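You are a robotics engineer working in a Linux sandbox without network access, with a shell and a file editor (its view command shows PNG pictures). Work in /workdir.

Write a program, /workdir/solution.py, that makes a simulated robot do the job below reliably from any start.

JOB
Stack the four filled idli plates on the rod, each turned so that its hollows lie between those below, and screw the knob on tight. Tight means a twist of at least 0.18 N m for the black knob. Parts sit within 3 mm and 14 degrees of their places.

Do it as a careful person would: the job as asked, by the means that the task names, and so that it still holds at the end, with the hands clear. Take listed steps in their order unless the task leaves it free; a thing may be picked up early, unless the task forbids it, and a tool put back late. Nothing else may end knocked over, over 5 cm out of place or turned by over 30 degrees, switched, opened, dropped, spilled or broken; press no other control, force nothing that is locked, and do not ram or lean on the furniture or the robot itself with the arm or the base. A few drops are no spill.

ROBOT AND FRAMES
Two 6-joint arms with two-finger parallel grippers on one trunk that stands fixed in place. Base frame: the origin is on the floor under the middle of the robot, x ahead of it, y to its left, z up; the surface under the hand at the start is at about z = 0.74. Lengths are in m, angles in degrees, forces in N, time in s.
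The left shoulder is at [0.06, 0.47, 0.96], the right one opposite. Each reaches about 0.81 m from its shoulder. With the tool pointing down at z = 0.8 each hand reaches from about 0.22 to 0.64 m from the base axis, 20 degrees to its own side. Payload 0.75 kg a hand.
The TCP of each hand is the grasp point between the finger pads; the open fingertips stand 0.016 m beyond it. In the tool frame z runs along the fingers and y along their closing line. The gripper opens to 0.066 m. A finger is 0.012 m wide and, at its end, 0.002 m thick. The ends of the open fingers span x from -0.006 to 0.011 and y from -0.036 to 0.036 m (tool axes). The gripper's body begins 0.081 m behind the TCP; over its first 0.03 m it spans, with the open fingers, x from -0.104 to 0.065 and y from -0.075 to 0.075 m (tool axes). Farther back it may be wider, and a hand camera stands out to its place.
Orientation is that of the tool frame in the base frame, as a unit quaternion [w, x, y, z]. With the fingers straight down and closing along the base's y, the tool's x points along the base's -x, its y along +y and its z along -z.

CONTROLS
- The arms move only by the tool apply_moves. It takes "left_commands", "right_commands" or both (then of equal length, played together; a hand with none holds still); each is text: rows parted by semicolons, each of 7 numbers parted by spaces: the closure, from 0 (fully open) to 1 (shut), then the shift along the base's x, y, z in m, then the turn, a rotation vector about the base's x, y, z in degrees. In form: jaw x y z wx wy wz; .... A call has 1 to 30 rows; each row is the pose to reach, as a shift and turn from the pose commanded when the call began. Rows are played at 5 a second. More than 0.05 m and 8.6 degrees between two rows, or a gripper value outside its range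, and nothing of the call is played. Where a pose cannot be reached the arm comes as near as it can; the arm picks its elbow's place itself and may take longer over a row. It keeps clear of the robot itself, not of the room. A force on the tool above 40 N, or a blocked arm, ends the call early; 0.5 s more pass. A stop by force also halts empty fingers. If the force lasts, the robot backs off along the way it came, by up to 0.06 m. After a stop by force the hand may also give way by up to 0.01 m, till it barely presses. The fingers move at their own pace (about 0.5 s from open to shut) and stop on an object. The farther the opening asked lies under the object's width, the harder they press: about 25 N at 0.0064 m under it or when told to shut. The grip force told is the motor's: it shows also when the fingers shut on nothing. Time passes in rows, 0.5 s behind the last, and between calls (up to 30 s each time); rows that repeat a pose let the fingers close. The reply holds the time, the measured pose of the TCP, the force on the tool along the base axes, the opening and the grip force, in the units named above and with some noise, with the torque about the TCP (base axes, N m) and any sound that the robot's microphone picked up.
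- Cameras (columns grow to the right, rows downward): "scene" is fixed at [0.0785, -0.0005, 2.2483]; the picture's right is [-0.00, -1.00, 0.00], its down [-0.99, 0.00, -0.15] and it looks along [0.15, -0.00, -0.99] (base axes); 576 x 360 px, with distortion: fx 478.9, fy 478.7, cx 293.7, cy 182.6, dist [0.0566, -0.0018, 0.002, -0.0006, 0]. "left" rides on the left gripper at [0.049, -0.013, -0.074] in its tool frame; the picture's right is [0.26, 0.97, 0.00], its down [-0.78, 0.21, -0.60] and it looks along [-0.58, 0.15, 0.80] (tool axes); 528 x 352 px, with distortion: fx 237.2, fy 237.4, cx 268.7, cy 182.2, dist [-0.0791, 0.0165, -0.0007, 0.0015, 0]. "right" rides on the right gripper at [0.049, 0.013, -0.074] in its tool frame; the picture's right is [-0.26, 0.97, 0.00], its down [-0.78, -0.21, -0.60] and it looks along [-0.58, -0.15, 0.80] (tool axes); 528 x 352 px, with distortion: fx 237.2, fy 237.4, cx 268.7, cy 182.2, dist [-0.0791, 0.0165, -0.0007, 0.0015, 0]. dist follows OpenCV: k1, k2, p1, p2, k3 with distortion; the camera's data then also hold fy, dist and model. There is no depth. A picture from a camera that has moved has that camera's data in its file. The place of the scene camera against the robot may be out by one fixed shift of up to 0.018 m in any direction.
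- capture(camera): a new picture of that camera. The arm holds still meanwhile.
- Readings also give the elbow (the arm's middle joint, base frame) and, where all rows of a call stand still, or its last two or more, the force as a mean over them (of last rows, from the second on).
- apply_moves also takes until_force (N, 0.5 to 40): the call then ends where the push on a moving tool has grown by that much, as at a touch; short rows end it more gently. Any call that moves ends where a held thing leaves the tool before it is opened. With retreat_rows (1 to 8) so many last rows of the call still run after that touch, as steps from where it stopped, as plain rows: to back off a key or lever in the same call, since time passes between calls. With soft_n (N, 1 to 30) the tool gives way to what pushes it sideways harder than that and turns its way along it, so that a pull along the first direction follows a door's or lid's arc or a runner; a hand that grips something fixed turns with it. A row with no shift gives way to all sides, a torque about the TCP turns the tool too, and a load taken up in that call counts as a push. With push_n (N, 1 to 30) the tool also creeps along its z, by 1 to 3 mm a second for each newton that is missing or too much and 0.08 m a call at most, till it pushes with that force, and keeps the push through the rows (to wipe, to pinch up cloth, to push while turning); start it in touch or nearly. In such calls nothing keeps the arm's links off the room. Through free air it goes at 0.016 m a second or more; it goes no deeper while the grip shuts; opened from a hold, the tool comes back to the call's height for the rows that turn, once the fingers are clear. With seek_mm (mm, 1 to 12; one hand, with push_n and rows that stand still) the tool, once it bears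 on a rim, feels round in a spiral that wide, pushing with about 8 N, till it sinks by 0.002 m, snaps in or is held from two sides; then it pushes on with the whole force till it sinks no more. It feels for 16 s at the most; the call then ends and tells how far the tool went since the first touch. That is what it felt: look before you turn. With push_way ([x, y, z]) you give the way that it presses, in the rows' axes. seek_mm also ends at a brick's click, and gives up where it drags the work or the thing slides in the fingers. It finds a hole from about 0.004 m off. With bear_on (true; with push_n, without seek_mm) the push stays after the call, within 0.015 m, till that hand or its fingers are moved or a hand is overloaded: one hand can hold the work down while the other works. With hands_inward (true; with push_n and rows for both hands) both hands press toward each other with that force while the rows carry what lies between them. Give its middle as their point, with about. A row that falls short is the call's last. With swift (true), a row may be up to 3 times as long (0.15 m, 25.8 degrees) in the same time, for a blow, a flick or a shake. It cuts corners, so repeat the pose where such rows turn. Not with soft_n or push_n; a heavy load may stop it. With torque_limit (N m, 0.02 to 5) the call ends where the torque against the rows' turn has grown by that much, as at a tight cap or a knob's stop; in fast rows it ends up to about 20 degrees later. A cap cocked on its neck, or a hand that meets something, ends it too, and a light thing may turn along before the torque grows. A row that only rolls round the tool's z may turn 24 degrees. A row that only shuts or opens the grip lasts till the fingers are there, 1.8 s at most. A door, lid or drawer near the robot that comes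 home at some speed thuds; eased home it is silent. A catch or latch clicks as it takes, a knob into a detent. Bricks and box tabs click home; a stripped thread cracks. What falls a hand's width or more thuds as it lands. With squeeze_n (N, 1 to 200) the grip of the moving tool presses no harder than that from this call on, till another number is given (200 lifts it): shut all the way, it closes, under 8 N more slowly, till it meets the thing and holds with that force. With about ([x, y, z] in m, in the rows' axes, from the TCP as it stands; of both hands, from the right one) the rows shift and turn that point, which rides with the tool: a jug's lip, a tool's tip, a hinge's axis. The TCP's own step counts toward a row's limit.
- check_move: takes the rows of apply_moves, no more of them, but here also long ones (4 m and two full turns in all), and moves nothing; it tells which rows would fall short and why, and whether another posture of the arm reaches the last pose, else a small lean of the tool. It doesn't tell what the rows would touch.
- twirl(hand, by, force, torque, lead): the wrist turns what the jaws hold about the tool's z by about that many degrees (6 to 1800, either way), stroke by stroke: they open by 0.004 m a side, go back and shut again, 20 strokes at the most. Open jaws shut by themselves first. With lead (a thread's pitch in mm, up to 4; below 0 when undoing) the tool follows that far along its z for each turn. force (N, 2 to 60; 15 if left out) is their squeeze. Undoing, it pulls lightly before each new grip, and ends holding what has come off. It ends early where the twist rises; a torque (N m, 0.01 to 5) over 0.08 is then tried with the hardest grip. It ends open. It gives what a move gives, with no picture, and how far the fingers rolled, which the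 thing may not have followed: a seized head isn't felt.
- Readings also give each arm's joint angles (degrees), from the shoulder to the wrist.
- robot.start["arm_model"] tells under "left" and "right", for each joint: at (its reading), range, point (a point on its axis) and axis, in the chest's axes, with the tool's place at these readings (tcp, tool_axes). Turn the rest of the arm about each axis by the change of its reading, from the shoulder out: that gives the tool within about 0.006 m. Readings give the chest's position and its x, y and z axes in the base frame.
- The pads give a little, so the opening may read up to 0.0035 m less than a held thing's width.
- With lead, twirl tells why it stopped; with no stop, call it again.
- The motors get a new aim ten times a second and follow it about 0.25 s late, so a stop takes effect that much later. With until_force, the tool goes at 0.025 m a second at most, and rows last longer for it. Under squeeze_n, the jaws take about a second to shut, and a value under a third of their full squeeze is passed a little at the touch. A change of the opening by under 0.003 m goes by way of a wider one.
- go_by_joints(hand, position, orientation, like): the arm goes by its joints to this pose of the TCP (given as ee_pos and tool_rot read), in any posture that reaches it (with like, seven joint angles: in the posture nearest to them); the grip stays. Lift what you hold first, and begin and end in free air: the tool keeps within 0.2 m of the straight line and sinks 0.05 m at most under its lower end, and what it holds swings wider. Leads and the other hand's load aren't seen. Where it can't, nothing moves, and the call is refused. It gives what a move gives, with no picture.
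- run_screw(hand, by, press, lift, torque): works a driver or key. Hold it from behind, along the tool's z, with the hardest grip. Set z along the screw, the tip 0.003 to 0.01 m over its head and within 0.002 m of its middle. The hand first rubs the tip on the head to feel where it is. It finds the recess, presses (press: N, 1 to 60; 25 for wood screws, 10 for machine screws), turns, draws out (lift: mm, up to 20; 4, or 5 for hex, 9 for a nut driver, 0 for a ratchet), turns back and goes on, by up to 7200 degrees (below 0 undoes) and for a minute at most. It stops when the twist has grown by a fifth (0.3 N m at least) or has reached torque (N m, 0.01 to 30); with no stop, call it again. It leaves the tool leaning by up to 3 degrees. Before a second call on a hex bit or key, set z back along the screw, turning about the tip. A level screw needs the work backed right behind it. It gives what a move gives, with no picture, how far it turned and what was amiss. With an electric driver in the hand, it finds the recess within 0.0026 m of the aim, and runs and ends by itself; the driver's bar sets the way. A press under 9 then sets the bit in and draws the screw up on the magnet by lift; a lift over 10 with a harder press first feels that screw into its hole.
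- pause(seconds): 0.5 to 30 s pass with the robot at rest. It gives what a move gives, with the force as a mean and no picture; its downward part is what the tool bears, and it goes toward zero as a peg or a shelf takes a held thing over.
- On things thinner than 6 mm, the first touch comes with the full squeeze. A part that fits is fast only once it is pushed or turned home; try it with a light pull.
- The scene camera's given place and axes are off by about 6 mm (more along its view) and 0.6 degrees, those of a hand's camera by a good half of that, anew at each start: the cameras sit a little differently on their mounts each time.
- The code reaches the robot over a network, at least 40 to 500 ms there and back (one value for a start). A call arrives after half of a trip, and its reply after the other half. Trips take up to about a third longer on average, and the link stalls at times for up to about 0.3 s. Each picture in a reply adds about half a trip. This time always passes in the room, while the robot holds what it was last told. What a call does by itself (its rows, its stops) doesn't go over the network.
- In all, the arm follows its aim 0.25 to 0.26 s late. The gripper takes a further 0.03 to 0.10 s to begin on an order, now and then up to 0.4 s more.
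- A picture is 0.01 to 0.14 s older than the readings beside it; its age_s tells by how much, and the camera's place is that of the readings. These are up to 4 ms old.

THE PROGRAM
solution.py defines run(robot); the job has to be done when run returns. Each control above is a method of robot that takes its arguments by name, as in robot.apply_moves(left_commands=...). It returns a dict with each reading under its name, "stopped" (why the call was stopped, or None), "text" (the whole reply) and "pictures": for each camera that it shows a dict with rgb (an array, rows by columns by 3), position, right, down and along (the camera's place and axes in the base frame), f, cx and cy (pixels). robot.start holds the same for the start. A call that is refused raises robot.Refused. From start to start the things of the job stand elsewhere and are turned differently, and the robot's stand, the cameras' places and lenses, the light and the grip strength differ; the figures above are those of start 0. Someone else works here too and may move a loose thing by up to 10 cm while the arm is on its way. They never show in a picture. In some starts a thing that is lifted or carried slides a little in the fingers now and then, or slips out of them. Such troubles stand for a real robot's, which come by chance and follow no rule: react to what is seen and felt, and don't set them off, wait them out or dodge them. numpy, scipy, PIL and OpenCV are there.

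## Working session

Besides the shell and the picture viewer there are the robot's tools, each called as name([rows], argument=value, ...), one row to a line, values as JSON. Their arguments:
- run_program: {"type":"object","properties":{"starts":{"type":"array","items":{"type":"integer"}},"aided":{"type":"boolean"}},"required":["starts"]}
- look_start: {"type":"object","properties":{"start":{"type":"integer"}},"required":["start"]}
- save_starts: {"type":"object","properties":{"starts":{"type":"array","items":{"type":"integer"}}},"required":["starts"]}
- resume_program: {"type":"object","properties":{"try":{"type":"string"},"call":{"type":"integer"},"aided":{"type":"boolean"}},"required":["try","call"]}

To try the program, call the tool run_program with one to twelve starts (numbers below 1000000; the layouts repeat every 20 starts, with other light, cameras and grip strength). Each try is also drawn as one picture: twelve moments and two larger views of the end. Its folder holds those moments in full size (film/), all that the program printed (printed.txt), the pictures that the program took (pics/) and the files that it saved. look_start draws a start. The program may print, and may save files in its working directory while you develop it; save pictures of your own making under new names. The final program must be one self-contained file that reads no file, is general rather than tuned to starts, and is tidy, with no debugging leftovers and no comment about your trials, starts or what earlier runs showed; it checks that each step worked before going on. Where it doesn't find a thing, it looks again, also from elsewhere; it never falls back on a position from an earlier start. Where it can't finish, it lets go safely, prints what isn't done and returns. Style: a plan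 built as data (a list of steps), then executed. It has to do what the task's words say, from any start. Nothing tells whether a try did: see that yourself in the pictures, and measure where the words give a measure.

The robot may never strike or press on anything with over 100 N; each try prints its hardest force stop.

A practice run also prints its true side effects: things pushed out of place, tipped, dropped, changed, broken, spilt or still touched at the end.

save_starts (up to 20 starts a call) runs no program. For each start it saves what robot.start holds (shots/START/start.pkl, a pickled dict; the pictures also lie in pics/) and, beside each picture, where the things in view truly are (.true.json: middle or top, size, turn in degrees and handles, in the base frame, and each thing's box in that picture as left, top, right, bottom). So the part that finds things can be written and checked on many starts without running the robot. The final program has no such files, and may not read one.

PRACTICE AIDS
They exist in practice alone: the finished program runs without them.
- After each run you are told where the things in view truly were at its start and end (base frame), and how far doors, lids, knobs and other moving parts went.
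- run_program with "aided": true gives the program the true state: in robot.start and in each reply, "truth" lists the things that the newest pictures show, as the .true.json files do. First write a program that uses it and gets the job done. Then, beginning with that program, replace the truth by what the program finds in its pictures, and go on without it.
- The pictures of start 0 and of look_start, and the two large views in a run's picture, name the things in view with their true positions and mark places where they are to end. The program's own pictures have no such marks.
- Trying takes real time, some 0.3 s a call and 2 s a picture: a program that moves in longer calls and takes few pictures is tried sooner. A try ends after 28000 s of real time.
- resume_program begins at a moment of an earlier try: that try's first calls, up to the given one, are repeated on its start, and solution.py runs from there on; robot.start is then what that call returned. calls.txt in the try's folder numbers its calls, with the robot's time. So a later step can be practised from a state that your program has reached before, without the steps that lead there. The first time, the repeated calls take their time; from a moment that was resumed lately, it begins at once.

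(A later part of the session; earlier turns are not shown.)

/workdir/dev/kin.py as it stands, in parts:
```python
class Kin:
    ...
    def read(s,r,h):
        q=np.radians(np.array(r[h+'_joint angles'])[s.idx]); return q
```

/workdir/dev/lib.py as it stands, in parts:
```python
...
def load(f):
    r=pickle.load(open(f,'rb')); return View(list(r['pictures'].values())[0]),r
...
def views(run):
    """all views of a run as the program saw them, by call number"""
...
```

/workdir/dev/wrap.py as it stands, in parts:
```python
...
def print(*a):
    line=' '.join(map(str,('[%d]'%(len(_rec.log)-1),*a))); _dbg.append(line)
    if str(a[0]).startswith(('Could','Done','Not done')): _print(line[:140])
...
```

```bash
cd /workdir; cat src/20_vision.py
```

```text
# ---------------------------------------------------------------- cameras

class View:
    """One picture with its camera's lens and pose."""

    def __init__(self, picture):
        self.rgb = np.asarray(picture["rgb"], np.float32)
        self.tone = 100 * np.log(self.rgb + 25)
        # Mostly colour and little brightness: it tells steel from the table in spite of glare.
        self.tint = 2 * self.tone - 1.85 * self.tone.mean(2, keepdims=True)
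        u, _, vt = np.linalg.svd(np.array([picture[k] for k in ("right", "down", "along")], float).T)
        self.pose = Pose(picture["position"], u @ vt)
        self.focal = np.array([picture["f"], picture.get("fy", picture["f"])])
        self.centre = np.array([picture["cx"], picture["cy"]])
        self.dist = np.array(picture.get("dist", np.zeros(5)), float)
        self.hidden = np.zeros(self.rgb.shape[:2], np.float32)

    def project(self, points):
        local = (np.asarray(points, float) - self.pose.p) @ self.pose.R
        x, y = (local[..., i] / np.maximum(local[..., 2], 1e-3) for i in (0, 1))
        k1, k2, p1, p2, k3 = self.dist
        r2 = np.minimum(x * x + y * y, 3.0)
        gain = 1 + r2 * (k1 + r2 * (k2 + r2 * k3))
        bent = [x * gain + 2 * p1 * x * y + p2 * (r2 + 2 * x * x),
                y * gain + p1 * (r2 + 2 * y * y) + 2 * p2 * x * y]
        return np.stack(bent, -1) * self.focal + self.centre

    def shows(self, pixels, margin=2):
        size = np.array(self.hidden.shape[::-1])
        inside = ((pixels >= margin) & (pixels <= size - 1 - margin)).all(-1)
        return inside & (sample(self.hidden, pixels) < 0.5)

    def hide(self, corners):
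        """Marks what lies behind a convex body as not seen."""
        hull = cv2.convexHull(np.round(self.project(corners)).astype(np.int32))
        cv2.fillConvexPoly(self.hidden, hull, 1.0)

    def pixel_size(self, point):
        return np.linalg.norm(point - self.pose.p, axis=-1) / self.focal[0]

    def edge_pixels(self, points, tangents):
        """Where an outline lies in the picture, and its outward normal there."""
        pixels = self.project(points)
        along = self.project(points + 1e-4 * tangents) - pixels
        normals = np.stack([-along[:, 1], along[:, 0]], 1)
        return pixels, normals / (np.linalg.norm(normals, axis=1, keepdims=True) + 1e-12)


def sample(image, pixels):
    table = np.asarray(pixels, np.float32).reshape(-1, pixels.shape[-2], 2)
    values = cv2.remap(image, table, None, cv2.INTER_LINEAR, borderMode=cv2.BORDER_REPLICATE)
    return values.reshape(pixels.shape[:-1] + image.shape[2:])


def correlate(image, kernel):
    return cv2.filter2D(image.astype(np.float32), -1, kernel.astype(np.float32),
                        borderType=cv2.BORDER_REPLICATE)


def peaks(score, spacing, least):
    tops = np.argwhere((score == ndimage.maximum_filter(score, spacing)) & (score > least))
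    return sorted(map(tuple, tops), key=lambda top: -score[top])


def find_edges(view, pixels, normals, reach, inside):
    """The sharpest step along each normal: its offset in pixels and its strength."""
    steps = np.arange(-reach - 1.5, reach + 1.51, 0.5)
    image = {"bright": view.rgb, "dark": view.tone, "steel": view.tint}[inside]
    line = sample(image, pixels[:, None] + steps[:, None] * normals[:, None])
    fall = ndimage.gaussian_filter1d(line[:, :-2] - line[:, 2:], 1.0, axis=1)
    size = np.sqrt((fall ** 2).mean(2))
    fall = {"bright": fall.mean(2), "dark": size * np.sign(-fall[..., 0]), "steel": size}[inside]
    top = fall[:, 1:-1].argmax(1) + 1
    a, b, c = (fall[np.arange(len(top)), top + k] for k in (-1, 0, 1))
    offset = steps[1:-1][top] + 0.25 * np.clip((a - c) / np.minimum(a - 2 * b + c, -1e-6), -2, 2)
    return offset, b * (b >= np.maximum(a, c)) * view.shows(pixels)


def fit(views, outline, pose, inside, reaches, freedom):
    """Moves a pose till its outline lies on the edges in the views.

    freedom tells how far each part of the twist may plausibly go and, last, by how many
    pixels glare may swell the outline. Returns the pose and the share of the outline in
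    sight that was found.
    """
    guess, swell, stiffness = pose, 0.0, 1 / np.asarray(freedom, float)
    for reach in reaches:
        marks = []
        for view in views:
            points, tangents = outline(view, pose)
            pixels, normals = view.edge_pixels(pose.at(points), tangents @ pose.R.T)
            offset, strength = find_edges(view, pixels, normals, reach, inside)
            least = max(12.0, 0.4 * np.percentile(strength, 85)) if inside == "bright" else 4.0
            marks.append((view, points, pixels + offset[:, None] * normals, normals,
                          strength > least, view.shows(pixels)))
        found, in_sight = (np.concatenate([mark[k] for mark in marks]) for k in (4, 5))

        def misses(trial):
            return np.concatenate([((view.project(trial.at(points)) - edges) * normals).sum(1)
                                   for view, points, edges, normals, _, _ in marks]) + swell

        for _ in range(4):
            miss = misses(pose)
            slopes = np.stack([(misses(pose.moved(d)) - miss) / 1e-5 for d in np.eye(6) * 1e-5]
                              + [np.ones(len(miss))], 1)
            weight = found / (1 + (miss / max(0.3, reach / 5)) ** 2) / max(1, reach / 2) ** 2
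            normal = slopes.T @ (slopes * weight[:, None]) + np.diag(stiffness ** 2)
            pull = slopes.T @ (weight * miss) + stiffness ** 2 * np.r_[guess.twist_to(pose), swell]
            step = -np.linalg.solve(normal, pull)
            pose, swell = pose.moved(step), swell + step[6]
    near = np.concatenate([np.maximum(0.8, 0.0004 / view.pixel_size(pose.at(points))) for view, points, *_ in marks])
    return pose, (found & (np.abs(miss) < near)).sum() / max(in_sight.sum(), 0.6 * len(miss))


def narrowing(view, pose, slack):
    """Search reaches in pixels that close in on a thing which may be off by slack."""
    widest = np.clip(slack / view.pixel_size(pose.p), 2, 16)
    return np.r_[np.round(np.geomspace(widest, 2, 6)), 2]


def ring_score(view, image, centre, half, radius, step):
    """For each place on a level patch, how much of a ring about it shows as an edge."""
    ground = grid(centre, np.add(half, radius), step)
    pixels = view.project(ground)
    flat = cv2.GaussianBlur(sample(image, pixels), (0, 0), 1.0)
    dx, dy = np.gradient(flat, axis=(0, 1))
    seen, score, spokes = view.shows(pixels), 0.0, circle(1.0, 36)[0]
    for x, y, _ in spokes:
        across, along = (np.sqrt((d ** 2).mean(2)) for d in (dx * x + dy * y, dy * x - dx * y))
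        edge = np.clip((across - 1.5 * along) / 8, 0, 1) * seen
        score = score + ndimage.shift(edge, -np.array([x, y]) * radius / step, order=1)
    return ground, score / len(spokes)


# ---------------------------------------------------------------- plates

HOLLOWS = circle(HOLLOW_AT, 4)[0]
BATTER_EDGE = [np.vstack(part) for part in zip(*(circle(HOLLOW_R, 48, middle) for middle in HOLLOWS))]
PLATE_HULL = np.vstack([circle(PLATE_R + 0.003, 24)[0], circle(0.07, 24, -0.016 * UP)[0]])


def fit_plate(view, pose, slack=0.008):
    return fit([view], lambda *_: BATTER_EDGE, pose, "bright", narrowing(view, pose, slack),
               [0.03, 0.03, 0.03, 0.15, 0.15, 1.0, 0.5])


def find_plates(view, centre, half, most=3):
    """Plates about a level patch as (pose, support), the best first."""
    step = 0.003
    ground = grid(centre, np.add(half, PLATE_R), step)
    pixels = view.project(ground)
    seen = view.shows(pixels)
    if not seen.any():
        return []
    pale = sample(view.rgb.min(2), pixels)
    pale = np.where(seen, pale, np.percentile(pale[seen], 25))
    patch = grid(np.zeros(3), PLATE_R, step)
    body = (apart(patch, 0) < PLATE_R - 0.002) & (apart(patch, 0) > HUB_R + 0.004)
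    mean = body / body.sum()
    spread = np.sqrt(np.maximum(correlate(pale ** 2, mean) - correlate(pale, mean) ** 2, 25.0 ** 2))
    yaws, scores = np.arange(0, 90, 7.5), []
    for yaw in yaws:
        batter = sum(apart(patch, about_z(yaw) @ middle) < HOLLOW_R for middle in HOLLOWS)
        scores.append(correlate(pale, (batter - batter[body].mean()) / batter[body].std() * mean) / spread)
    which = np.argmax(scores, 0)
    tops = peaks(np.max(scores, 0), 15, 0.3)[:most]
    fits = [fit_plate(view, Pose(ground[top], about_z(yaws[which[top]])), 0.012) for top in tops]
    found = []
    for pose, support in sorted(fits, key=lambda one: -one[1]):
        if all(apart(pose.p, other.p) > PLATE_R or abs(pose.p[2] - other.p[2]) > 0.06 for other, _ in found):
            found.append((pose, support))
    return found


def stagger_error(view, top):
    """By how much a stacked plate is turned past its place, from what shows of the one below."""
    view.hide(top.at(PLATE_HULL))
    errors, scores = np.arange(-45, 45, 1.5), []
    for error in errors:
        below = top @ Pose(-PLATE_PITCH * UP, about_z(-STAGGER - error))
        pixels, normals = view.edge_pixels(below.at(BATTER_EDGE[0]), BATTER_EDGE[1] @ below.R.T)
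        fall = (sample(view.tone, pixels - 1.5 * normals) - sample(view.tone, pixels + 1.5 * normals)).mean(1)
        scores.append(np.clip(fall, -20, 20) @ view.shows(pixels))
    if max(scores) < 100:
        raise Trouble("the plate under the top one does not show")
    return errors[np.argmax(ndimage.gaussian_filter1d(scores, 1.5, mode="wrap"))]


# ---------------------------------------------------------------- the stand

BASE_EDGE = circle(BASE_R, 96, UP * BASE_TOP)


def fit_base(view, pose, slack=0.008):
    return fit([view], lambda *_: BASE_EDGE, pose, "steel", narrowing(view, pose, slack),
               [0.03, 0.03, 0.01, 0.02, 0.02, 1e-3, 0.1])


def find_stands(view, centre, half, most=3):
    """Stands about a level patch as (pose, support), the best first."""
    ground, score = ring_score(view, view.tint, centre, half, BASE_R, 0.003)
    fits = [fit_base(view, Pose(ground[top])) for top in peaks(score, 9, 0.15)[:most]]
    return sorted(fits, key=lambda found: -found[1])


def sight_rod(view, stand, low, high, slack, lean):
    """Finds the rod's two sides between two heights, up to slack and lean off the given pose.

    Returns the direction across the line of sight, the rod's offset along it at both
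    heights, and how plainly it shows.
    """
    across = unit(np.cross(stand.axis, stand.p - view.pose.p))
    pixel = view.pixel_size(stand.at(UP * high))
    step, heights = pixel / 4, np.linspace(low, high, 48)
    leans = np.linspace(-1, 1, 2 * int(np.radians(lean) * (high - low) / step) + 3) * np.radians(lean)
    offsets = np.arange(-slack, slack + step, step)
    wide = slack + 2 * ROD_R + np.radians(lean) * (high - low)
    columns = np.arange(-wide, wide + step, step)
    pixels = view.project(stand.at(heights[:, None] * UP)[:, None] + columns[:, None] * across)
    strip = ndimage.gaussian_filter(sample(view.tone, pixels), (1.0, 2.0, 0))
    edge = np.sqrt((np.gradient(strip, axis=1) ** 2).mean(2)) * view.shows(pixels)
    edge = edge / (edge + 3.0)
    middles = offsets[None, :, None] + leans[:, None, None] * (heights - heights.mean())
    rows = np.broadcast_to(np.arange(len(heights)), middles.shape)
    left, right = (ndimage.map_coordinates(edge, [rows, (middles + side + wide) / step], order=1).mean(2)
                   for side in (-ROD_R, ROD_R))
    score = np.sqrt(left * right)
    best = np.unravel_index(score.argmax(), score.shape)
    return across, middles[best][[0, -1]], score[best]


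# ---------------------------------------------------------------- the knob

KNOB_STEM = np.vstack([circle(STEM_R, 24, UP * z)[0] for z in (0, STEM_TOP)])
KNOB_HEAD = np.vstack([circle(radius, KNOB_SIDES, UP * z)[0] for radius, z in
                       ((HEAD_R, STEM_TOP), (HEAD_R, HEAD_TOP), (0.6 * HEAD_R, 0.032), (0.0, KNOB_TOP))])
HEAD_MIDDLE = UP * (STEM_TOP + HEAD_TOP) / 2
# How the knob may come to rest: upright, on its side or on its head.
UPRIGHT = [about_z(yaw) for yaw in (0, 12, 24)]
FALLEN = [about_z(yaw) @ about_y(80) for yaw in range(0, 360, 30)] + [about_y(180), about_z(18) @ about_y(180)]


def knob_outline(view, pose):
    """The outline of head and stem together as the view sees it, in the knob's frame."""
    solids = (KNOB_STEM, KNOB_HEAD)
    flats = [view.project(pose.at(solid)).astype(np.float32) for solid in solids]
    spacing = 2.0 * view.pixel_size(pose.p)
    points, tangents = [], []
    for solid, flat, other in zip(solids, flats, flats[::-1]):
        corners = solid[cv2.convexHull(flat, clockwise=True, returnPoints=False)[:, 0]]
        cover = cv2.convexHull(other)
        for a, b in zip(corners, np.roll(corners, -1, 0)):
            count = max(1, round(np.linalg.norm(b - a) / spacing))
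            along = a + np.outer((np.arange(count) + 0.5) / count, b - a)
            for point, pixel in zip(along, view.project(pose.at(along))):
                if cv2.pointPolygonTest(cover, tuple(map(float, pixel)), True) < -1:
                    points.append(point)
                    tangents.append(unit(b - a))
    return np.reshape(points or [UP], (-1, 3)), np.reshape(tangents or [UP], (-1, 3))


def fit_knob(views, pose, slack=0.004, sway=0.01, aside=0.01, swell=0.02):
    return fit(views, knob_outline, pose, "dark", narrowing(views[0], pose, slack),
               [aside, aside, 0.01, sway, sway, 0.5, swell])


def footing(knob):
    """The point of the ground under the middle of the knob's head, however the knob lies."""
    return at_height(knob.at(HEAD_MIDDLE), knob.at(np.vstack([KNOB_STEM, KNOB_HEAD]))[:, 2].min())


def resting(ground, rotation):
    """The knob's pose, turned so, with this footing."""
    return Pose(ground - footing(Pose(np.zeros(3), rotation)), rotation)


def dark_spots(view, centre, half):
    """Places on a level patch where a dark round thing of the knob's size lies, best first."""
    step = 0.002
    ground, ring = ring_score(view, view.tone, centre + HEAD_MIDDLE, half, HEAD_R, step)
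    pixels = view.project(ground)
    tone = sample(view.tone.max(2), pixels)
    patch = apart(grid(np.zeros(3), 0.026, step), 0)
    disc, round_it = patch < HEAD_R - 0.002, (patch > HEAD_R + 0.005) & (patch < 0.026)
    darker = correlate(tone, round_it / round_it.sum() - disc / disc.sum())
    score = np.sqrt(np.tanh(np.maximum(darker, 0) / 40) * ndimage.gaussian_filter(ring, 1)) * view.shows(pixels)
    return [ground[top] - HEAD_MIDDLE for top in peaks(score, 11, 0.25)]


def find_knobs(view, centre, half, postures, most=3):
    """Knobs in any of these postures about a level patch as (pose, support), the best first."""
    fits = [fit_knob([view], resting(spot, posture), 0.008, 0.01 if posture[2, 2] > 0.9 else 0.06)
            for spot in dark_spots(view, centre, half)[:most] for posture in postures]
    return sorted(fits, key=lambda found: -found[1])


# ---------------------------------------------------------------- the fingers

# Corners of a finger's outline in the tool frame, y counted from its inner face.
FINGER_NEAR = np.array([[18.8, 5.5, -15], [9.75, 0, 16.1], [-0.65, 0, 16.15], [-7.25, 0, -15]]) / 1000
FINGER_FAR = np.array([[17.4, 7.5, -15], *FINGER_NEAR[1:] * 1000]) / 1000
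FINGER_HULL = np.array([[x, y, z] for xs, ys, z in (((-2, 11), (-1, 3), 17), ((-8, 19), (-1, 9), -15),
                                                    ((-17, 28), (-1, 38), -52))
                        for x in xs for y in ys]) / 1000
PAD_GIVE = 0.0006


def on_finger(points, side, opening):
    return (points + [0, opening / 2 + PAD_GIVE, 0]) * [1, side, 1]


def fit_fingers(views, opening):
    """How far the open fingers show off their place, in views posed in the tool frame."""
    near = np.sign(views[0].pose.p[1])
    points, tangents = [], []
    for corners, side in ((FINGER_NEAR, near), (FINGER_FAR, -near)):
        corners = on_finger(corners, side, opening)
        for a, b, count, end in zip(corners, corners[1:], (14, 8, 14), (0.08, 0.2, 0.08)):
            points += [a + (b - a) * share for share in np.linspace(end, 1 - end, count)]
            tangents += [unit(b - a) * side] * count
    points, tangents = np.array(points), np.array(tangents)
    shifts = np.array(list(itertools.product(np.arange(-12, 13) / 1000, repeat=3)))
    score = 0.0
    for view in views:
        tone = cv2.GaussianBlur(view.tone.mean(2), (0, 0), 1.2)
        normals = view.edge_pixels(points, tangents)[1]
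        pixels = view.project(points + shifts[:, None])
        rise = sample(tone, pixels + 2 * normals) - sample(tone, pixels - 2 * normals)
        score = score + np.clip(rise, -30, 30).mean(1)
    pose, support = fit(views, lambda *_: (points, tangents), Pose(shifts[score.argmax()]), "dark",
                        (4, 3, 3, 2, 2), [0.01] * 3 + [1e-5] * 3 + [0.01])
    return pose.p, support
```

```bash
cd /workdir; cat dev/wrap.py dev/sum.sh dev/show.sh dev/resume.py dev/lib.py dev/ed.py build.sh; ls runs | tail -20
```

```text
# ---- development wrapper: records every reply for replay, prints the truth
import pickle as _pickle, traceback as _tb, io as _io, base64 as _b64
np.set_printoptions(suppress=True,linewidth=200)
_STATE=None; _FROM=None
class _Rec:
    def __init__(s,robot):
        s._r=robot; s.start=robot.start; s.Refused=robot.Refused; s.log=[]; s.truth=None
        s._keep('start',{},robot.start)
    def _keep(s,name,kw,r):
        r=dict(r)
        if r.get('pictures'):
            r['pictures']={k:{**v,'rgb':cv2.imencode('.png',np.asarray(v['rgb']))[1]} for k,v in r['pictures'].items()}
        if 'truth' in r: s.truth=r['truth']
        s.log.append((name,kw,r))
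    def __getattr__(s,name):
        def f(**kw):
            r=getattr(s._r,name)(**kw); s._keep(name,kw,r)
            if r.get('stopped'): print('  stopped:',r['stopped'])
            return r
        return f
def _flat(o):
    if isinstance(o,Pose): return ('Pose',o.p,o.R)
    if isinstance(o,list): return [_flat(x) for x in o]
    return o
def _unflat(o):
    if isinstance(o,tuple) and len(o)==3 and isinstance(o[0],str) and o[0]=='Pose': return Pose(o[1],o[2])
    if isinstance(o,list): return [_unflat(x) for x in o]
    return o
def _dump(job):
    return dict(job={k:_flat(v) for k,v in vars(job).items() if k not in('rig','arms','load')},
        arms=[{k:_flat(v) for k,v in vars(a).items() if k!='rig'} for a in job.arms],
        readings={k:v for k,v in job.rig.readings.items() if k not in('pictures','arm_model')})
def _restore(job,robot,st):
    rig=Rig.__new__(Rig); rig.robot=robot; rig.readings=st['readings']; rig.arms=[]
    for d in st['arms']:
        a=Arm.__new__(Arm); a.rig=rig; a.veer=0; vars(a).update({k:_unflat(v) for k,v in d.items()}); rig.arms.append(a)
    _init=Rig.__init__; Rig.__init__=lambda s,r: vars(s).update(vars(rig))
    _job_init(job,robot); Rig.__init__=_init
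    job.rig=rig
    vars(job).update({k:_unflat(v) for k,v in st['job'].items()})
    if job.berth is None and job.stand: job.berth=job.stand.p
def _true(name):
    return [(t['centre'],t['yaw'],t['tilt']) for t in (_rec.truth or []) if name in t['name']]
_run=run; _print=print; _rec=None; _job_init=Job.__init__; _states={}; _jobs=[]
_dbg=[]
def print(*a):
    line=' '.join(map(str,('[%d]'%(len(_rec.log)-1),*a))); _dbg.append(line)
    if str(a[0]).startswith(('Could','Done','Not done')): _print(line[:140])
def run(robot):
    global _rec
    _rec=_Rec(robot)
    def init(job,robot):
        _restore(job,robot,_pickle.loads(_b64.b64decode(_STATE))) if _STATE else _job_init(job,robot)
        _jobs.append(job)
    Job.__init__=init
    def hook(name,step):
        def f(job,*a):
            print('==',name,job.rig.readings['t'])
            _states[name+"'"*sum(k.rstrip("'")==name for k in _states)]=(len(_rec.log)-1,_dump(job))
            try: return step(job,*a)
            except Trouble: raise
            except Exception: _print(_tb.format_exc()); raise
        return f
    if _FROM: del PLAN[:[p[0] for p in PLAN].index(_FROM)]
    PLAN[:]=[(n,hook(n,s),*a) for n,s,*a in PLAN]
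    try: _run(_rec)
    except Exception: _print(_tb.format_exc())
    if _jobs: _states['end']=(len(_rec.log)-1,_dump(_jobs[0]))
    open('debug.txt','w').write('\n'.join(_dbg)+'\n')
    _pickle.dump(_rec.log,open('log.pkl','wb')); _pickle.dump(_states,open('states.pkl','wb'))
#!/bin/sh
# short account of a batch
for d in /workdir/runs/$1_start*; do echo "#### $d"; grep "Could\|stopped\|Done\|Not done\|Trace\|Error\|FINAL\|stand \[\|set down\|hold False\|KNOB" $d/debug.txt | grep -v "torque grew" | cut -c1-170;  grep SEAT $d/debug.txt | awk -F']' '{printf "%s", $3}' | sed 's/ \[([^ ]*, [^ ]*, [0-9.]*//g'; echo; done
#!/bin/sh
cat /workdir/runs/$1*/debug.txt | sed 's/np.float64//g; s/np.float32//g; s/array//g; s/  */ /g' | cut -c1-260 | grep -v " knob [-0-9]\|hold True"
"""usage: resume.py RUN STATE_NAME [FIRST_STEP] [extra files] : builds a solution.py that starts from that state"""
import sys,glob,pickle,base64,os
d=glob.glob(f'/workdir/runs/{sys.argv[1]}*')[0]
S=pickle.load(open(d+'/states.pkl','rb'))
n,st=S[sys.argv[2]]
if 'vacated' not in st['job'] and st['job']['stacked']: st['job']['vacated']=[p[1] for p in S['bring the stand within reach'][1]['job']['plates']]
first=sys.argv[3] if len(sys.argv)>3 else sys.argv[2]
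os.system('/workdir/build.sh '+' '.join(sys.argv[4:])+' dev/wrap.py')
open('/workdir/solution.py','a').write(f'\n_STATE={base64.b64encode(pickle.dumps(st))!r}\n_FROM={first!r}\n')
print(os.path.basename(d),'call',n,'(plus offset if that run was resumed)')
import glob,json,pickle,sys,os,time
for f in sorted(glob.glob('/workdir/src/*.py')): exec(compile(open(f).read(),f,'exec'))
np.set_printoptions(precision=2,suppress=True,linewidth=200)
def load(f):
    r=pickle.load(open(f,'rb')); return View(list(r['pictures'].values())[0]),r
def draw(view,curves,scale=2,box=None,cols=None,gamma=1.0):
    im=cv2.resize(np.clip(255*(view.rgb/255)**gamma,0,255).astype(np.uint8),None,fx=scale,fy=scale,interpolation=cv2.INTER_CUBIC)
    for i,uv in enumerate(curves):
        for p in np.reshape(uv,(-1,2)):
            if np.all(np.abs(p)<2000): cv2.circle(im,(int(((p[0]+.5)*scale-.5)*16),int(((p[1]+.5)*scale-.5)*16)),10,(255,0,0) if cols is None else cols[i],-1,cv2.LINE_AA,4)
    if box is not None: im=crop(im,[b*scale for b in box])
    return im
def crop(im,b):
    b=[int(round(x)) for x in b]; P=1500
    return np.pad(im,((P,P),(P,P),(0,0)))[b[1]+P:b[3]+P,b[0]+P:b[2]+P].copy()
def around(v,p,r): c=np.round(v.project(p)); return [c[0]-r,c[1]-r,c[0]+r,c[1]+r]
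def tile(ims,cols):
    h=max(i.shape[0] for i in ims); w=max(i.shape[1] for i in ims)
    M=np.zeros((h*((len(ims)+cols-1)//cols),w*cols,3),np.uint8)
    for k,i in enumerate(ims): M[(k//cols)*h:(k//cols)*h+i.shape[0],(k%cols)*w:(k%cols)*w+i.shape[1]]=np.clip(i,0,255)
    return M
def save(im,f='/tmp/m0.png'): cv2.imwrite(f,np.clip(im,0,255).astype(np.uint8)[...,::-1])
def things(st): return json.load(open(f'/workdir/shots/{st}/pics/000_scene.true.json'))['things']
def start(st): return pickle.load(open(f'/workdir/shots/{st}/start.pkl','rb'))
def mm(p): return np.round(np.asarray(p)*1000,1)
def read_log(run):
    f=glob.glob(f'/workdir/runs/{run}*/log.pkl')[0]; L=pickle.load(open(f,'rb'))
    for n,kw,r in L:
        for v in (r.get('pictures') or {}).values(): v['rgb']=cv2.imdecode(v['rgb'],cv2.IMREAD_COLOR)
    return L
class EndOfLog(BaseException): pass
class Replay:
    class Refused(Exception): pass
    def __init__(s,L,upto=None): s.L=L; s.start=L[0][2]; s.i=0; s.upto=upto or len(L)-1
    def __getattr__(s,name):
        def f(**kw):
            s.i+=1
            if s.i>s.upto or s.L[s.i][0]!=name: raise EndOfLog(f'call {s.i}: wanted {name}')
            return s.L[s.i][2]
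        return f
def truth_at(L,i,name):
    while 'truth' not in L[i][2]: i-=1
    return [t for t in L[i][2]['truth'] if name in t['name']]
def view_at(L,i):
    """the View of call i as the program saw it"""
    if not hasattr(view_at,'c') or view_at.c[0] is not L:
        g=Rig(Replay(L))
        for a in g.arms:
            vs=[View(L[0][2]['pictures'][a.name])]+[View(r['pictures'][a.name]) for n,kw,r in L if n=='capture' and kw['camera']==a.name][:1]
            for v in vs: v.pose=a.given_mount
            a.mount=a.given_mount.shifted(-fit_fingers(vs,0.066)[0])
        view_at.c=(L,g)
    g=view_at.c[1]; cam=L[i][1]['camera']
    if cam=='scene': return View(L[i][2]['pictures'][cam])
    j=i
    while 'left_ee_pos' not in L[j][2]: j-=1
    g.readings=L[j][2]; g.robot.i=i-1
    return g.arms[cam=='right'].look()
def shots(L): return [(i,kw['camera']) for i,(n,kw,r) in enumerate(L) if n=='capture']
def job_from(run,state,L=None):
    g=dict(globals()); src=open('/workdir/dev/wrap.py').read()
    exec(src[:src.index('_run=run')],globals()); globals()['_job_init']=Job.__init__
    d=glob.glob(f'/workdir/runs/{run}*')[0]
    st=pickle.load(open(d+'/states.pkl','rb'))[state][1]
    job=Job.__new__(Job); _restore(job,Replay(L) if L else None,st); return job
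def views(run):
    """all views of a run as the program saw them, by call number"""
    L=read_log(run); S=pickle.load(open(glob.glob(f'/workdir/runs/{run}*')[0]+'/states.pkl','rb'))
    job=job_from(run,'end',L); out={}; job.rig.readings=list(S.values())[0][1]['readings']
    for i,(n,kw,r) in enumerate(L):
        if 'left_ee_pos' in r: job.rig.readings=r
        if n=='capture':
            job.rig.robot.i=i-1; c=kw['camera']
            out[i]=View(r['pictures'][c]) if c=='scene' else job.arms[c=='right'].look()
            out[i].tool=job.arms[c=="right"].pose; out[i].camera=c; out[i].readings=job.rig.readings
    return L,out,job
def sub(f,a,b):
    f={'G':'10_geometry','V':'20_vision','A':'30_arms','J':'40_job','P':'50_plan'}.get(f,f)
    f=f if '/' in f else f'/workdir/src/{f}.py'
    s=open(f).read(); assert s.count(a)==1,(s.count(a),a); open(f,'w').write(s.replace(a,b))
#!/bin/sh
# with arguments: a development build; without: the final program, stripped of the development prints
cd /workdir
if [ $# -gt 0 ]; then cat src/*.py "$@" > solution.py
else { cat src/[1-4]*.py | grep -v '^ *print('; cat src/5*.py; } > solution.py; fi
python3 -c "import ast;ast.parse(open('solution.py').read())"
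023_start9
024_start9
025_start9
026_start9
027_start9
028_start17
029_start22
029_start25
030_start20
030_start21
030_start23
030_start24
030_start26
030_start27
030_start28
030_start29
030_start30
030_start31
030_start32
030_start33
```

```bash
cd /workdir; dev/show.sh 030_start26 | head -60; ls runs/030_start26 runs/030_start26/film
```

```text
[0] == check the hand cameras 0.0
[8] == find the stand and the plates 17.4
[11] loose [(([ 0.36 , -0.206, 0.744]), 0, 39, 0.91), (([ 0.359, -0.206, 0.745]), 0, 32, 0.88)] [([0.351, -0.193, 0.76], 86.0, 0)]
[13] loose [(([ 0.355, -0.198, 0.742]), 0, 39, 0.82), (([ 0.355, -0.198, 0.742]), 0, 27, 0.82)] [([0.351, -0.193, 0.76], 86.0, 0)]
[13] == bring the stand within reach 28.2
[19] rod [0.509 0.049 0.749] [0.8 1. ] 0.48
[23] rod [0.51 0.049 0.749] [-0.2 0.3] 0.48
[30] stand [0.5113 0.0556 0.9157] [0.3933 0.0356 0.9369] [-4.8, 7.7, -1.1] [([0.401, 0.042, 0.858], -86.0, 1)]
[32] set down [0.3945 0.036 0.9277] [-0.2, -2.1, 4.3]
[32] stand [([0.402, 0.042, 0.848], -87.0, 1)]
[37] Could not bring the stand within reach: the stand did not end up where it was put.
[40] Could not get ready: the stand is not where it was seen.
[48] rod [0.405 0.011 0.736] [23.5 40.2] 0.35
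[51] rod [0.425 0.041 0.735] [-15.4 -0.4] 0.28
[54] Could not get ready: the fingers missed the rod.
[65] rod [0.404 0.026 0.748] [ 7.7 12.4] 0.45
[68] rod [0.415 0.03 0.748] [-9.3 -5.1] 0.3
[70] Could not get ready: the fingers missed the rod.
[81] rod [0.405 0.023 0.746] [ 9.8 17.1] 0.44
[85] rod [0.419 0.03 0.746] [-14. -1.2] 0.28
[87] Could not get ready: the fingers missed the rod.
[97] rod [0.404 0.025 0.748] [10.2 17.7] 0.45
[100] rod [0.419 0.032 0.748] [-13.9 -1.9] 0.29
[102] Could not get ready: the fingers missed the rod.
[110] Could not get ready: the stand is not where it was seen.
[118] rod [0.404 0.026 0.748] [ 7.8 13.2] 0.45
[123] rod [0.415 0.03 0.748] [-7.5 -5.5] 0.29
[126] Could not get ready: the fingers missed the rod.
[137] rod [0.405 0.024 0.747] [10.1 17.4] 0.44
[139] rod [0.419 0.031 0.747] [-13.2 0.1] 0.3
[142] Could not get ready: the fingers missed the rod.
[146] Not done: bring the stand within reach; stack plate 1; stack plate 2; stack plate 3; stack plate 4; set the knob on the rod; screw the knob tight; look the work over.
runs/030_start26:
calls.txt
debug.txt
film
film.png
log.pkl
pics
printed.txt
solution.py
states.pkl

runs/030_start26/film:
00_0s.png
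01_18s.png
02_43s.png
03_62s.png
04_78s.png
05_94s.png
06_114s.png
07_138s.png
08_162s.png
09_189s.png
10_229s.png
11_262s.png
```

```bash
cd /workdir; dev/show.sh 030_start30 | grep -v "steer\|local\|ROD\|fused" | head -90
```

```text
[0] == check the hand cameras 0.0
[8] == find the stand and the plates 18.5
[11] loose [(([ 0.391, -0.236, 0.74 ]), 0, 139, 0.92), (([ 0.391, -0.236, 0.741]), 0, 149, 0.89)] [([0.367, -0.234, 0.76], 77.0, 0)]
[14] loose [(([0.214, 0.169, 0.74 ]), 0, -101, 0.55), (([0.214, 0.169, 0.74 ]), 0, -100, 0.48)] [([0.367, -0.234, 0.76], 77.0, 0)]
[17] loose [(([ 0.393, -0.237, 0.739]), 0, 165, 0.72), (([ 0.393, -0.238, 0.738]), 0, 178, 0.69)] [([0.367, -0.234, 0.76], 77.0, 0)]
[20] loose [(([ 0.461, -0.131, 0.748]), 0, -151, 0.4), (([ 0.461, -0.131, 0.748]), 0, -157, 0.4)] [([0.367, -0.234, 0.76], 77.0, 0)]
[23] loose [(([ 0.195, -0.369, 0.745]), 0, 27, 0.59), (([ 0.195, -0.37 , 0.745]), 0, 54, 0.59)] [([0.367, -0.234, 0.76], 77.0, 0)]
[25] loose [] [([0.367, -0.234, 0.76], 77.0, 0)]
[27] loose [(([ 0.213, -0.364, 0.743]), 0, -101, 0.16), (([ 0.213, -0.342, 0.743]), 0, -89, 0.16)] [([0.367, -0.234, 0.76], 77.0, 0)]
[30] loose [(([0.365, 0.458, 0.745]), 0, 37, 0.54), (([0.183, 0.305, 0.743]), 0, 110, 0.51)] [([0.367, -0.234, 0.76], 77.0, 0)]
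[33] loose [(([ 0.375, -0.256, 0.735]), 0, -8, 0.75), (([ 0.376, -0.256, 0.736]), 0, -174, 0.7)] [([0.367, -0.234, 0.76], 77.0, 0)]
[36] loose [(([0.68 , 0.639, 0.759]), 80, -150, 0.56), (([0.664, 0.63 , 0.745]), 0, -93, 0.53)] [([0.367, -0.234, 0.76], 77.0, 0)]
[38] loose [(([0.655, 0.603, 0.735]), 0, 180, 0.47), (([0.655, 0.602, 0.777]), 178, 45, 0.44)] [([0.367, -0.234, 0.76], 77.0, 0)]
[38] Could not find the knob: the knob was not found.
[46] rod [0.448 0.053 0.738] [-1. -2.1] 0.52
[49] rod [0.447 0.052 0.738] [ 0.6 -0.7] 0.49
[55] stand [0.4501 0.0445 0.9016] [0.3933 0.0412 0.921 ] [6.9, -7.6, -1.2] [([0.392, 0.042, 0.854], -84.0, 1)]
[57] set down [0.3921 0.0417 0.9073] [1.8, -1.9, 2.9]
[57] stand [([0.392, 0.042, 0.84], -84.0, 2)]
[64] loose [(([ 0.39 , -0.236, 0.741]), 0, 158, 0.86), (([ 0.39 , -0.236, 0.741]), 0, 142, 0.83)] [([0.367, -0.234, 0.76], 77.0, 0)]
[66] loose [(([ 0.375, -0.233, 0.737]), 0, 117, 0.96), (([ 0.375, -0.233, 0.737]), 0, 121, 0.95)] [([0.367, -0.234, 0.76], 77.0, 0)]
[66] == bring the stand within reach 249.9
[66] == stack plate 1 249.9
[134] SEAT [0.4092 0.0323 0.7719] 0 [([0.377, 0.444, 0.762], 103.0), ([0.394, 0.037, 0.788], 138.0), ([0.46, -0.154, 0.762], 140.0), ([0.414, -0.348, 0.762], 98.0)]
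[134] == stack plate 2 346.5
[206] SEAT [0.4068 0.0321 0.8032] 0.0 [([0.395, 0.039, 0.824], 93.0), ([0.394, 0.038, 0.788], 138.0), ([0.46, -0.154, 0.762], 140.0), ([0.414, -0.348, 0.762], 98.0)]
[206] == stack plate 3 453.1
[268] SEAT [0.3879 0.0439 0.8471] 1.5 [([0.393, 0.035, 0.824], 94.0), ([0.392, 0.035, 0.788], 139.0), ([0.391, 0.035, 0.86], -132.0), ([0.414, -0.348, 0.762], 98.0)]
[268] == stack plate 4 549.8
[323] SEAT [0.3874 0.0424 0.8825] 0.0 [([0.392, 0.035, 0.824], 94.0), ([0.392, 0.034, 0.788], 139.0), ([0.391, 0.034, 0.86], -132.0), ([0.391, 0.035, 0.896], -177.0)]
[323] == set the knob on the rod 635.6
[326] loose [(([ 0.378, -0.232, 0.738]), 0, 110, 0.96), (([ 0.378, -0.232, 0.738]), 0, 113, 0.96)] [([0.367, -0.234, 0.76], 77.0, 0)]
[356] tip [ 1. -0.6 190. ] [(0.49), (0.57)]
[395] gap [ 0.1 -0.1 6.9] 0.75
[395] KNOB 6.9 [([0.392, 0.035, 0.938], 32.0, 0)]
[395] == screw the knob tight 734.2
[399] gap [ 0.2 -0.3 6.5] 0.74
[399] over [ 4.1 -0.1 -9. ] [-0.2 -2.3 0.1] 6.5 [([0.392, 0.035, 0.938], 32.0, 0)]
[403] gap [ 0.1 -0.3 6.3] 0.79
[403] over [ 0.7 0.4 -26.2] [-0.2 0.1 -0.1] 6.3 [([0.392, 0.035, 0.938], 32.0, 0)]
[405] gap [ 0.1 -0.4 6.7] 0.81
[405] over [-0.9 -1. -8.4] [-0.4 -0.1 -0.2] 6.7 [([0.392, 0.035, 0.938], 32.0, 0)]
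[414] gap [ 0.1 -0.4 6.7] 0.76
[414] over [-0. -0.3 2.4] [-0.1 -0.2 -0.1] 6.7 [([0.392, 0.035, 0.938], 32.0, 0)]
[419] stroke 0.029 [0.04, -0.06, -0.01] [4.7, -6.9, -0.8] [0.3915 0.0366 0.9447] [([0.391, 0.035, 0.939], 104.0, 0)] [([0.391, 0.035, 0.835], -83.0, 0)]
[423] stroke 0.0302 [-0.19, 0.1, 0.03] [-2.7, 3.8, 0.4] [0.3912 0.0376 0.946 ] [([0.39, 0.037, 0.937], 177.0, 0)] [([0.39, 0.037, 0.835], -90.0, 0)]
[427] stroke 0.0302 [-0.07, -0.02, 0.06] [-8.8, 10.9, -3.5] [0.3916 0.0377 0.9464] [([0.389, 0.037, 0.937], -110.0, 0)] [([0.389, 0.037, 0.835], -128.0, 0)]
[431] stroke 0.0307 [0.13, 0.23, 0.01] [-0.3, -1.8, -0.9] [0.3916 0.0381 0.9449] [([0.389, 0.037, 0.936], -38.0, 0)] [([0.389, 0.037, 0.835], -142.0, 0)]
[435] stroke 0.0306 [0.31, 0.16, 0.04] [3.5, -3.8, -0.3] [0.3911 0.0376 0.9431] [([0.389, 0.037, 0.935], 34.0, 0)] [([0.389, 0.037, 0.835], 118.0, 0)]
[437] Could not screw the knob tight: the left arm cannot get there in a straight line.
[439] Could not get ready: the left arm cannot get there in a straight line.
[440] Could not get ready: the left arm cannot get there in a straight line.
[441] Could not get ready: the left arm cannot get there in a straight line.
[442] Could not get ready: the left arm cannot get there in a straight line.
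[443] Could not get ready: the left arm cannot get there in a straight line.
[444] Could not get ready: the left arm cannot get there in a straight line.
[445] Could not get ready: the left arm cannot get there in a straight line.
[446] Could not get ready: the left arm cannot get there in a straight line.
[447] Could not clear the hands: the left arm cannot get there in a straight line.
[447] Not done: screw the knob tight; look the work over.
```

View /workdir/runs/030_start26/film.png

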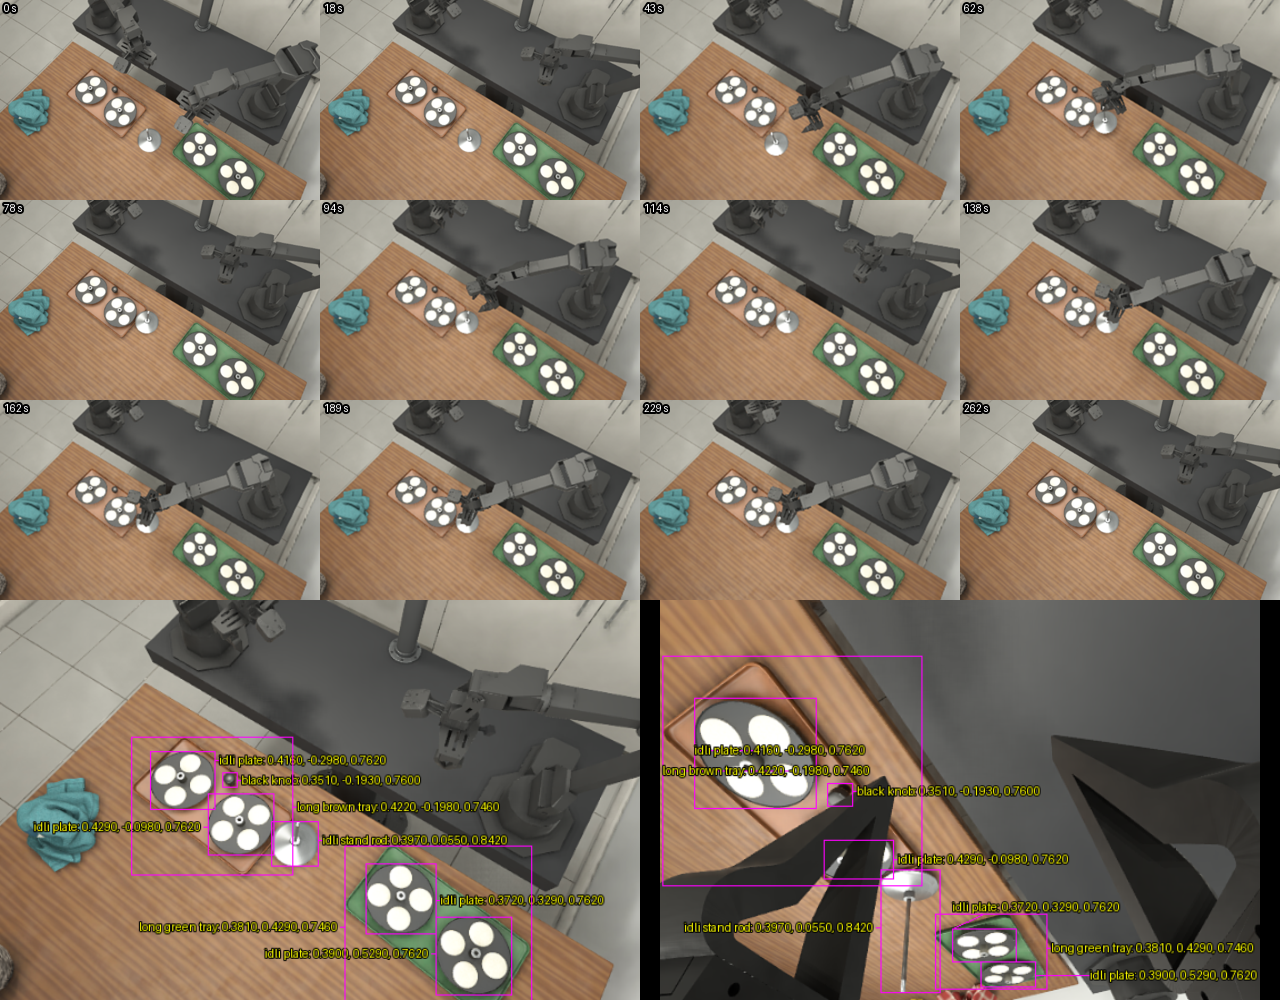

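```bash
cd /workdir; cat runs/030_start26/printed.txt | tail -5; cat > /tmp/a.py <<'E'
exec(open('/workdir/dev/lib.py').read())
L,V,job=views('030_start26')
for t in L[0][2]['truth']: print({k:v for k,v in t.items() if k!='box'})
print([(i,v.camera) for i,v in V.items()])
S=pickle.load(open('/workdir/runs/030_start26/states.pkl','rb'))
for k,(n,st) in S.items():
    j=st['job']; print(k,n,j['stand'] and j['stand'][1],j['berth'],[p[1] for p in j['plates']])
for i in range(14,38):
    r=L[i][2]
    print(i,L[i][0],r.get('left_ee_pos'),r.get('left_wrist_force'),[(t['centre'],t['tilt']) for t in r.get('truth',[]) if 'rod' in t['name']])
E
python3 /tmp/a.py
```

```text
[102] Could not get ready: the fingers missed the rod.
[110] Could not get ready: the stand is not where it was seen.
[126] Could not get ready: the fingers missed the rod.
[142] Could not get ready: the fingers missed the rod.
[146] Not done: bring the stand within reach; stack plate 1; stack plate 2; stack plate 3; stack plate 4; set the knob on the rod; screw the
{'name': 'idli stand rod', 'centre': [0.466, 0.105, 0.835], 'size': [0.116, 0.116, 0.19], 'yaw': -84.0, 'tilt': 0, 'foot_top_z': [0.74, 0.93]}
{'name': 'idli plate', 'centre': [0.39, 0.529, 0.762], 'size': [0.164, 0.164, 0.036], 'yaw': 95.0, 'tilt': 0, 'foot_top_z': [0.744, 0.78]}
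{'name': 'idli plate', 'centre': [0.372, 0.329, 0.762], 'size': [0.164, 0.164, 0.036], 'yaw': 117.0, 'tilt': 0, 'foot_top_z': [0.744, 0.78]}
{'name': 'idli plate', 'centre': [0.429, -0.098, 0.762], 'size': [0.164, 0.164, 0.036], 'yaw': 149.0, 'tilt': 0, 'foot_top_z': [0.744, 0.78]}
{'name': 'idli plate', 'centre': [0.416, -0.298, 0.762], 'size': [0.164, 0.164, 0.036], 'yaw': 107.0, 'tilt': 0, 'foot_top_z': [0.744, 0.78]}
{'name': 'black knob', 'centre': [0.351, -0.193, 0.76], 'size': [0.032, 0.032, 0.033], 'yaw': 86.0, 'tilt': 0, 'foot_top_z': [0.744, 0.777]}
{'name': 'long green tray', 'centre': [0.381, 0.429, 0.746], 'size': [0.39, 0.2, 0.013], 'yaw': -95.0, 'tilt': 0, 'foot_top_z': [0.74, 0.753]}
{'name': 'long brown tray', 'centre': [0.422, -0.198, 0.746], 'size': [0.39, 0.2, 0.013], 'yaw': -94.0, 'tilt': 0, 'foot_top_z': [0.74, 0.753]}
[(3, 'left'), (7, 'right'), (9, 'scene'), (11, 'right'), (13, 'right'), (16, 'left'), (18, 'left'), (19, 'left'), (23, 'left'), (37, 'scene'), (38, 'scene'), (40, 'left'), (43, 'scene'), (45, 'left'), (47, 'left'), (48, 'left'), (51, 'left'), (60, 'scene'), (62, 'left'), (64, 'left'), (65, 'left'), (68, 'left'), (76, 'scene'), (78, 'left'), (80, 'left'), (81, 'left'), (85, 'left'), (92, 'scene'), (94, 'left'), (96, 'left'), (97, 'left'), (100, 'left'), (108, 'scene'), (110, 'left'), (113, 'scene'), (115, 'left'), (117, 'left'), (118, 'left'), (123, 'left'), (132, 'scene'), (134, 'left'), (136, 'left'), (137, 'left'), (139, 'left')]
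check the hand cameras 0 None None []
find the stand and the plates 8 None None []
find the knob 9 [0.47 0.11 0.74] None [array([0.39, 0.53, 0.76]), array([0.37, 0.33, 0.76]), array([ 0.43, -0.1 ,  0.76]), array([ 0.42, -0.3 ,  0.76])]
bring the stand within reach 13 [0.47 0.11 0.74] None [array([0.39, 0.53, 0.76]), array([0.37, 0.33, 0.76]), array([ 0.43, -0.1 ,  0.76]), array([ 0.42, -0.3 ,  0.76])]
end 146 [0.4  0.03 0.74] [0.36 0.08 0.74] [array([0.39, 0.53, 0.76]), array([0.37, 0.33, 0.76]), array([ 0.43, -0.1 ,  0.76]), array([ 0.42, -0.3 ,  0.76])]
14 apply_moves [0.119, 0.2551, 1.0232] [1.2, -4.1, -0.1] [([0.466, 0.105, 0.835], 0)]
15 apply_moves [0.3693, 0.188, 1.0049] [-8.6, 6.3, -2.8] [([0.466, 0.105, 0.835], 0)]
16 capture None None [([0.466, 0.105, 0.835], 0)]
17 apply_moves [0.4124, 0.1296, 0.9313] [1.6, -1.8, 4.7] [([0.514, 0.061, 0.835], 0)]
18 capture None None [([0.514, 0.061, 0.835], 0)]
19 capture None None [([0.514, 0.061, 0.835], 0)]
20 apply_moves [0.4737, 0.0754, 0.903] [-9.7, 9.6, 0.3] [([0.514, 0.061, 0.835], 0)]
21 apply_moves [0.4765, 0.0744, 0.9067] [-3.8, 3.1, -4.7] [([0.514, 0.061, 0.835], 0)]
22 apply_moves [0.477, 0.0745, 0.911] [6.8, -8.8, -4.4] [([0.514, 0.061, 0.835], 0)]
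23 capture None None [([0.514, 0.061, 0.835], 0)]
24 apply_moves [0.5101, 0.0559, 0.9154] [-10.0, 11.0, -0.5] [([0.514, 0.061, 0.835], 0)]
25 apply_moves [0.5113, 0.0556, 0.9157] [-6.5, 6.6, 1.8] [([0.514, 0.06, 0.835], 0)]
26 apply_moves [0.512, 0.0568, 0.9223] [-1.9, 0.9, -9.4] [([0.514, 0.062, 0.841], 1)]
27 apply_moves [0.5118, 0.0565, 0.9328] [4.2, -4.9, -8.1] [([0.515, 0.062, 0.852], 0)]
28 apply_moves [0.3972, 0.0363, 0.9427] [9.2, -12.8, -5.6] [([0.406, 0.042, 0.863], 2)]
29 apply_moves [0.3936, 0.0355, 0.9411] [0.6, 0.3, -1.8] [([0.402, 0.041, 0.862], 2)]
30 apply_moves [0.3933, 0.0356, 0.9369] [-4.8, 7.7, -1.1] [([0.401, 0.042, 0.858], 1)]
31 apply_moves [0.3936, 0.0359, 0.9347] [0.9, -1.9, 3.2] [([0.401, 0.042, 0.856], 1)]
32 apply_moves [0.3945, 0.036, 0.9277] [-0.2, -2.1, 4.3] [([0.402, 0.042, 0.848], 1)]
33 apply_moves [0.3943, 0.0362, 0.9269] [0.1, -2.1, 3.6] [([0.404, 0.053, 0.842], 7)]
34 apply_moves [0.3884, 0.0419, 0.9459] [4.4, -4.5, -5.6] [([0.401, 0.055, 0.842], 7)]
35 apply_moves [0.3609, 0.055, 1.0005] [6.7, -11.8, -0.7] [([0.4, 0.055, 0.842], 7)]
36 apply_moves [0.1186, 0.2505, 1.0312] [3.7, -9.2, 1.8] [([0.4, 0.055, 0.842], 7)]
37 capture None None [([0.4, 0.055, 0.842], 7)]
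```

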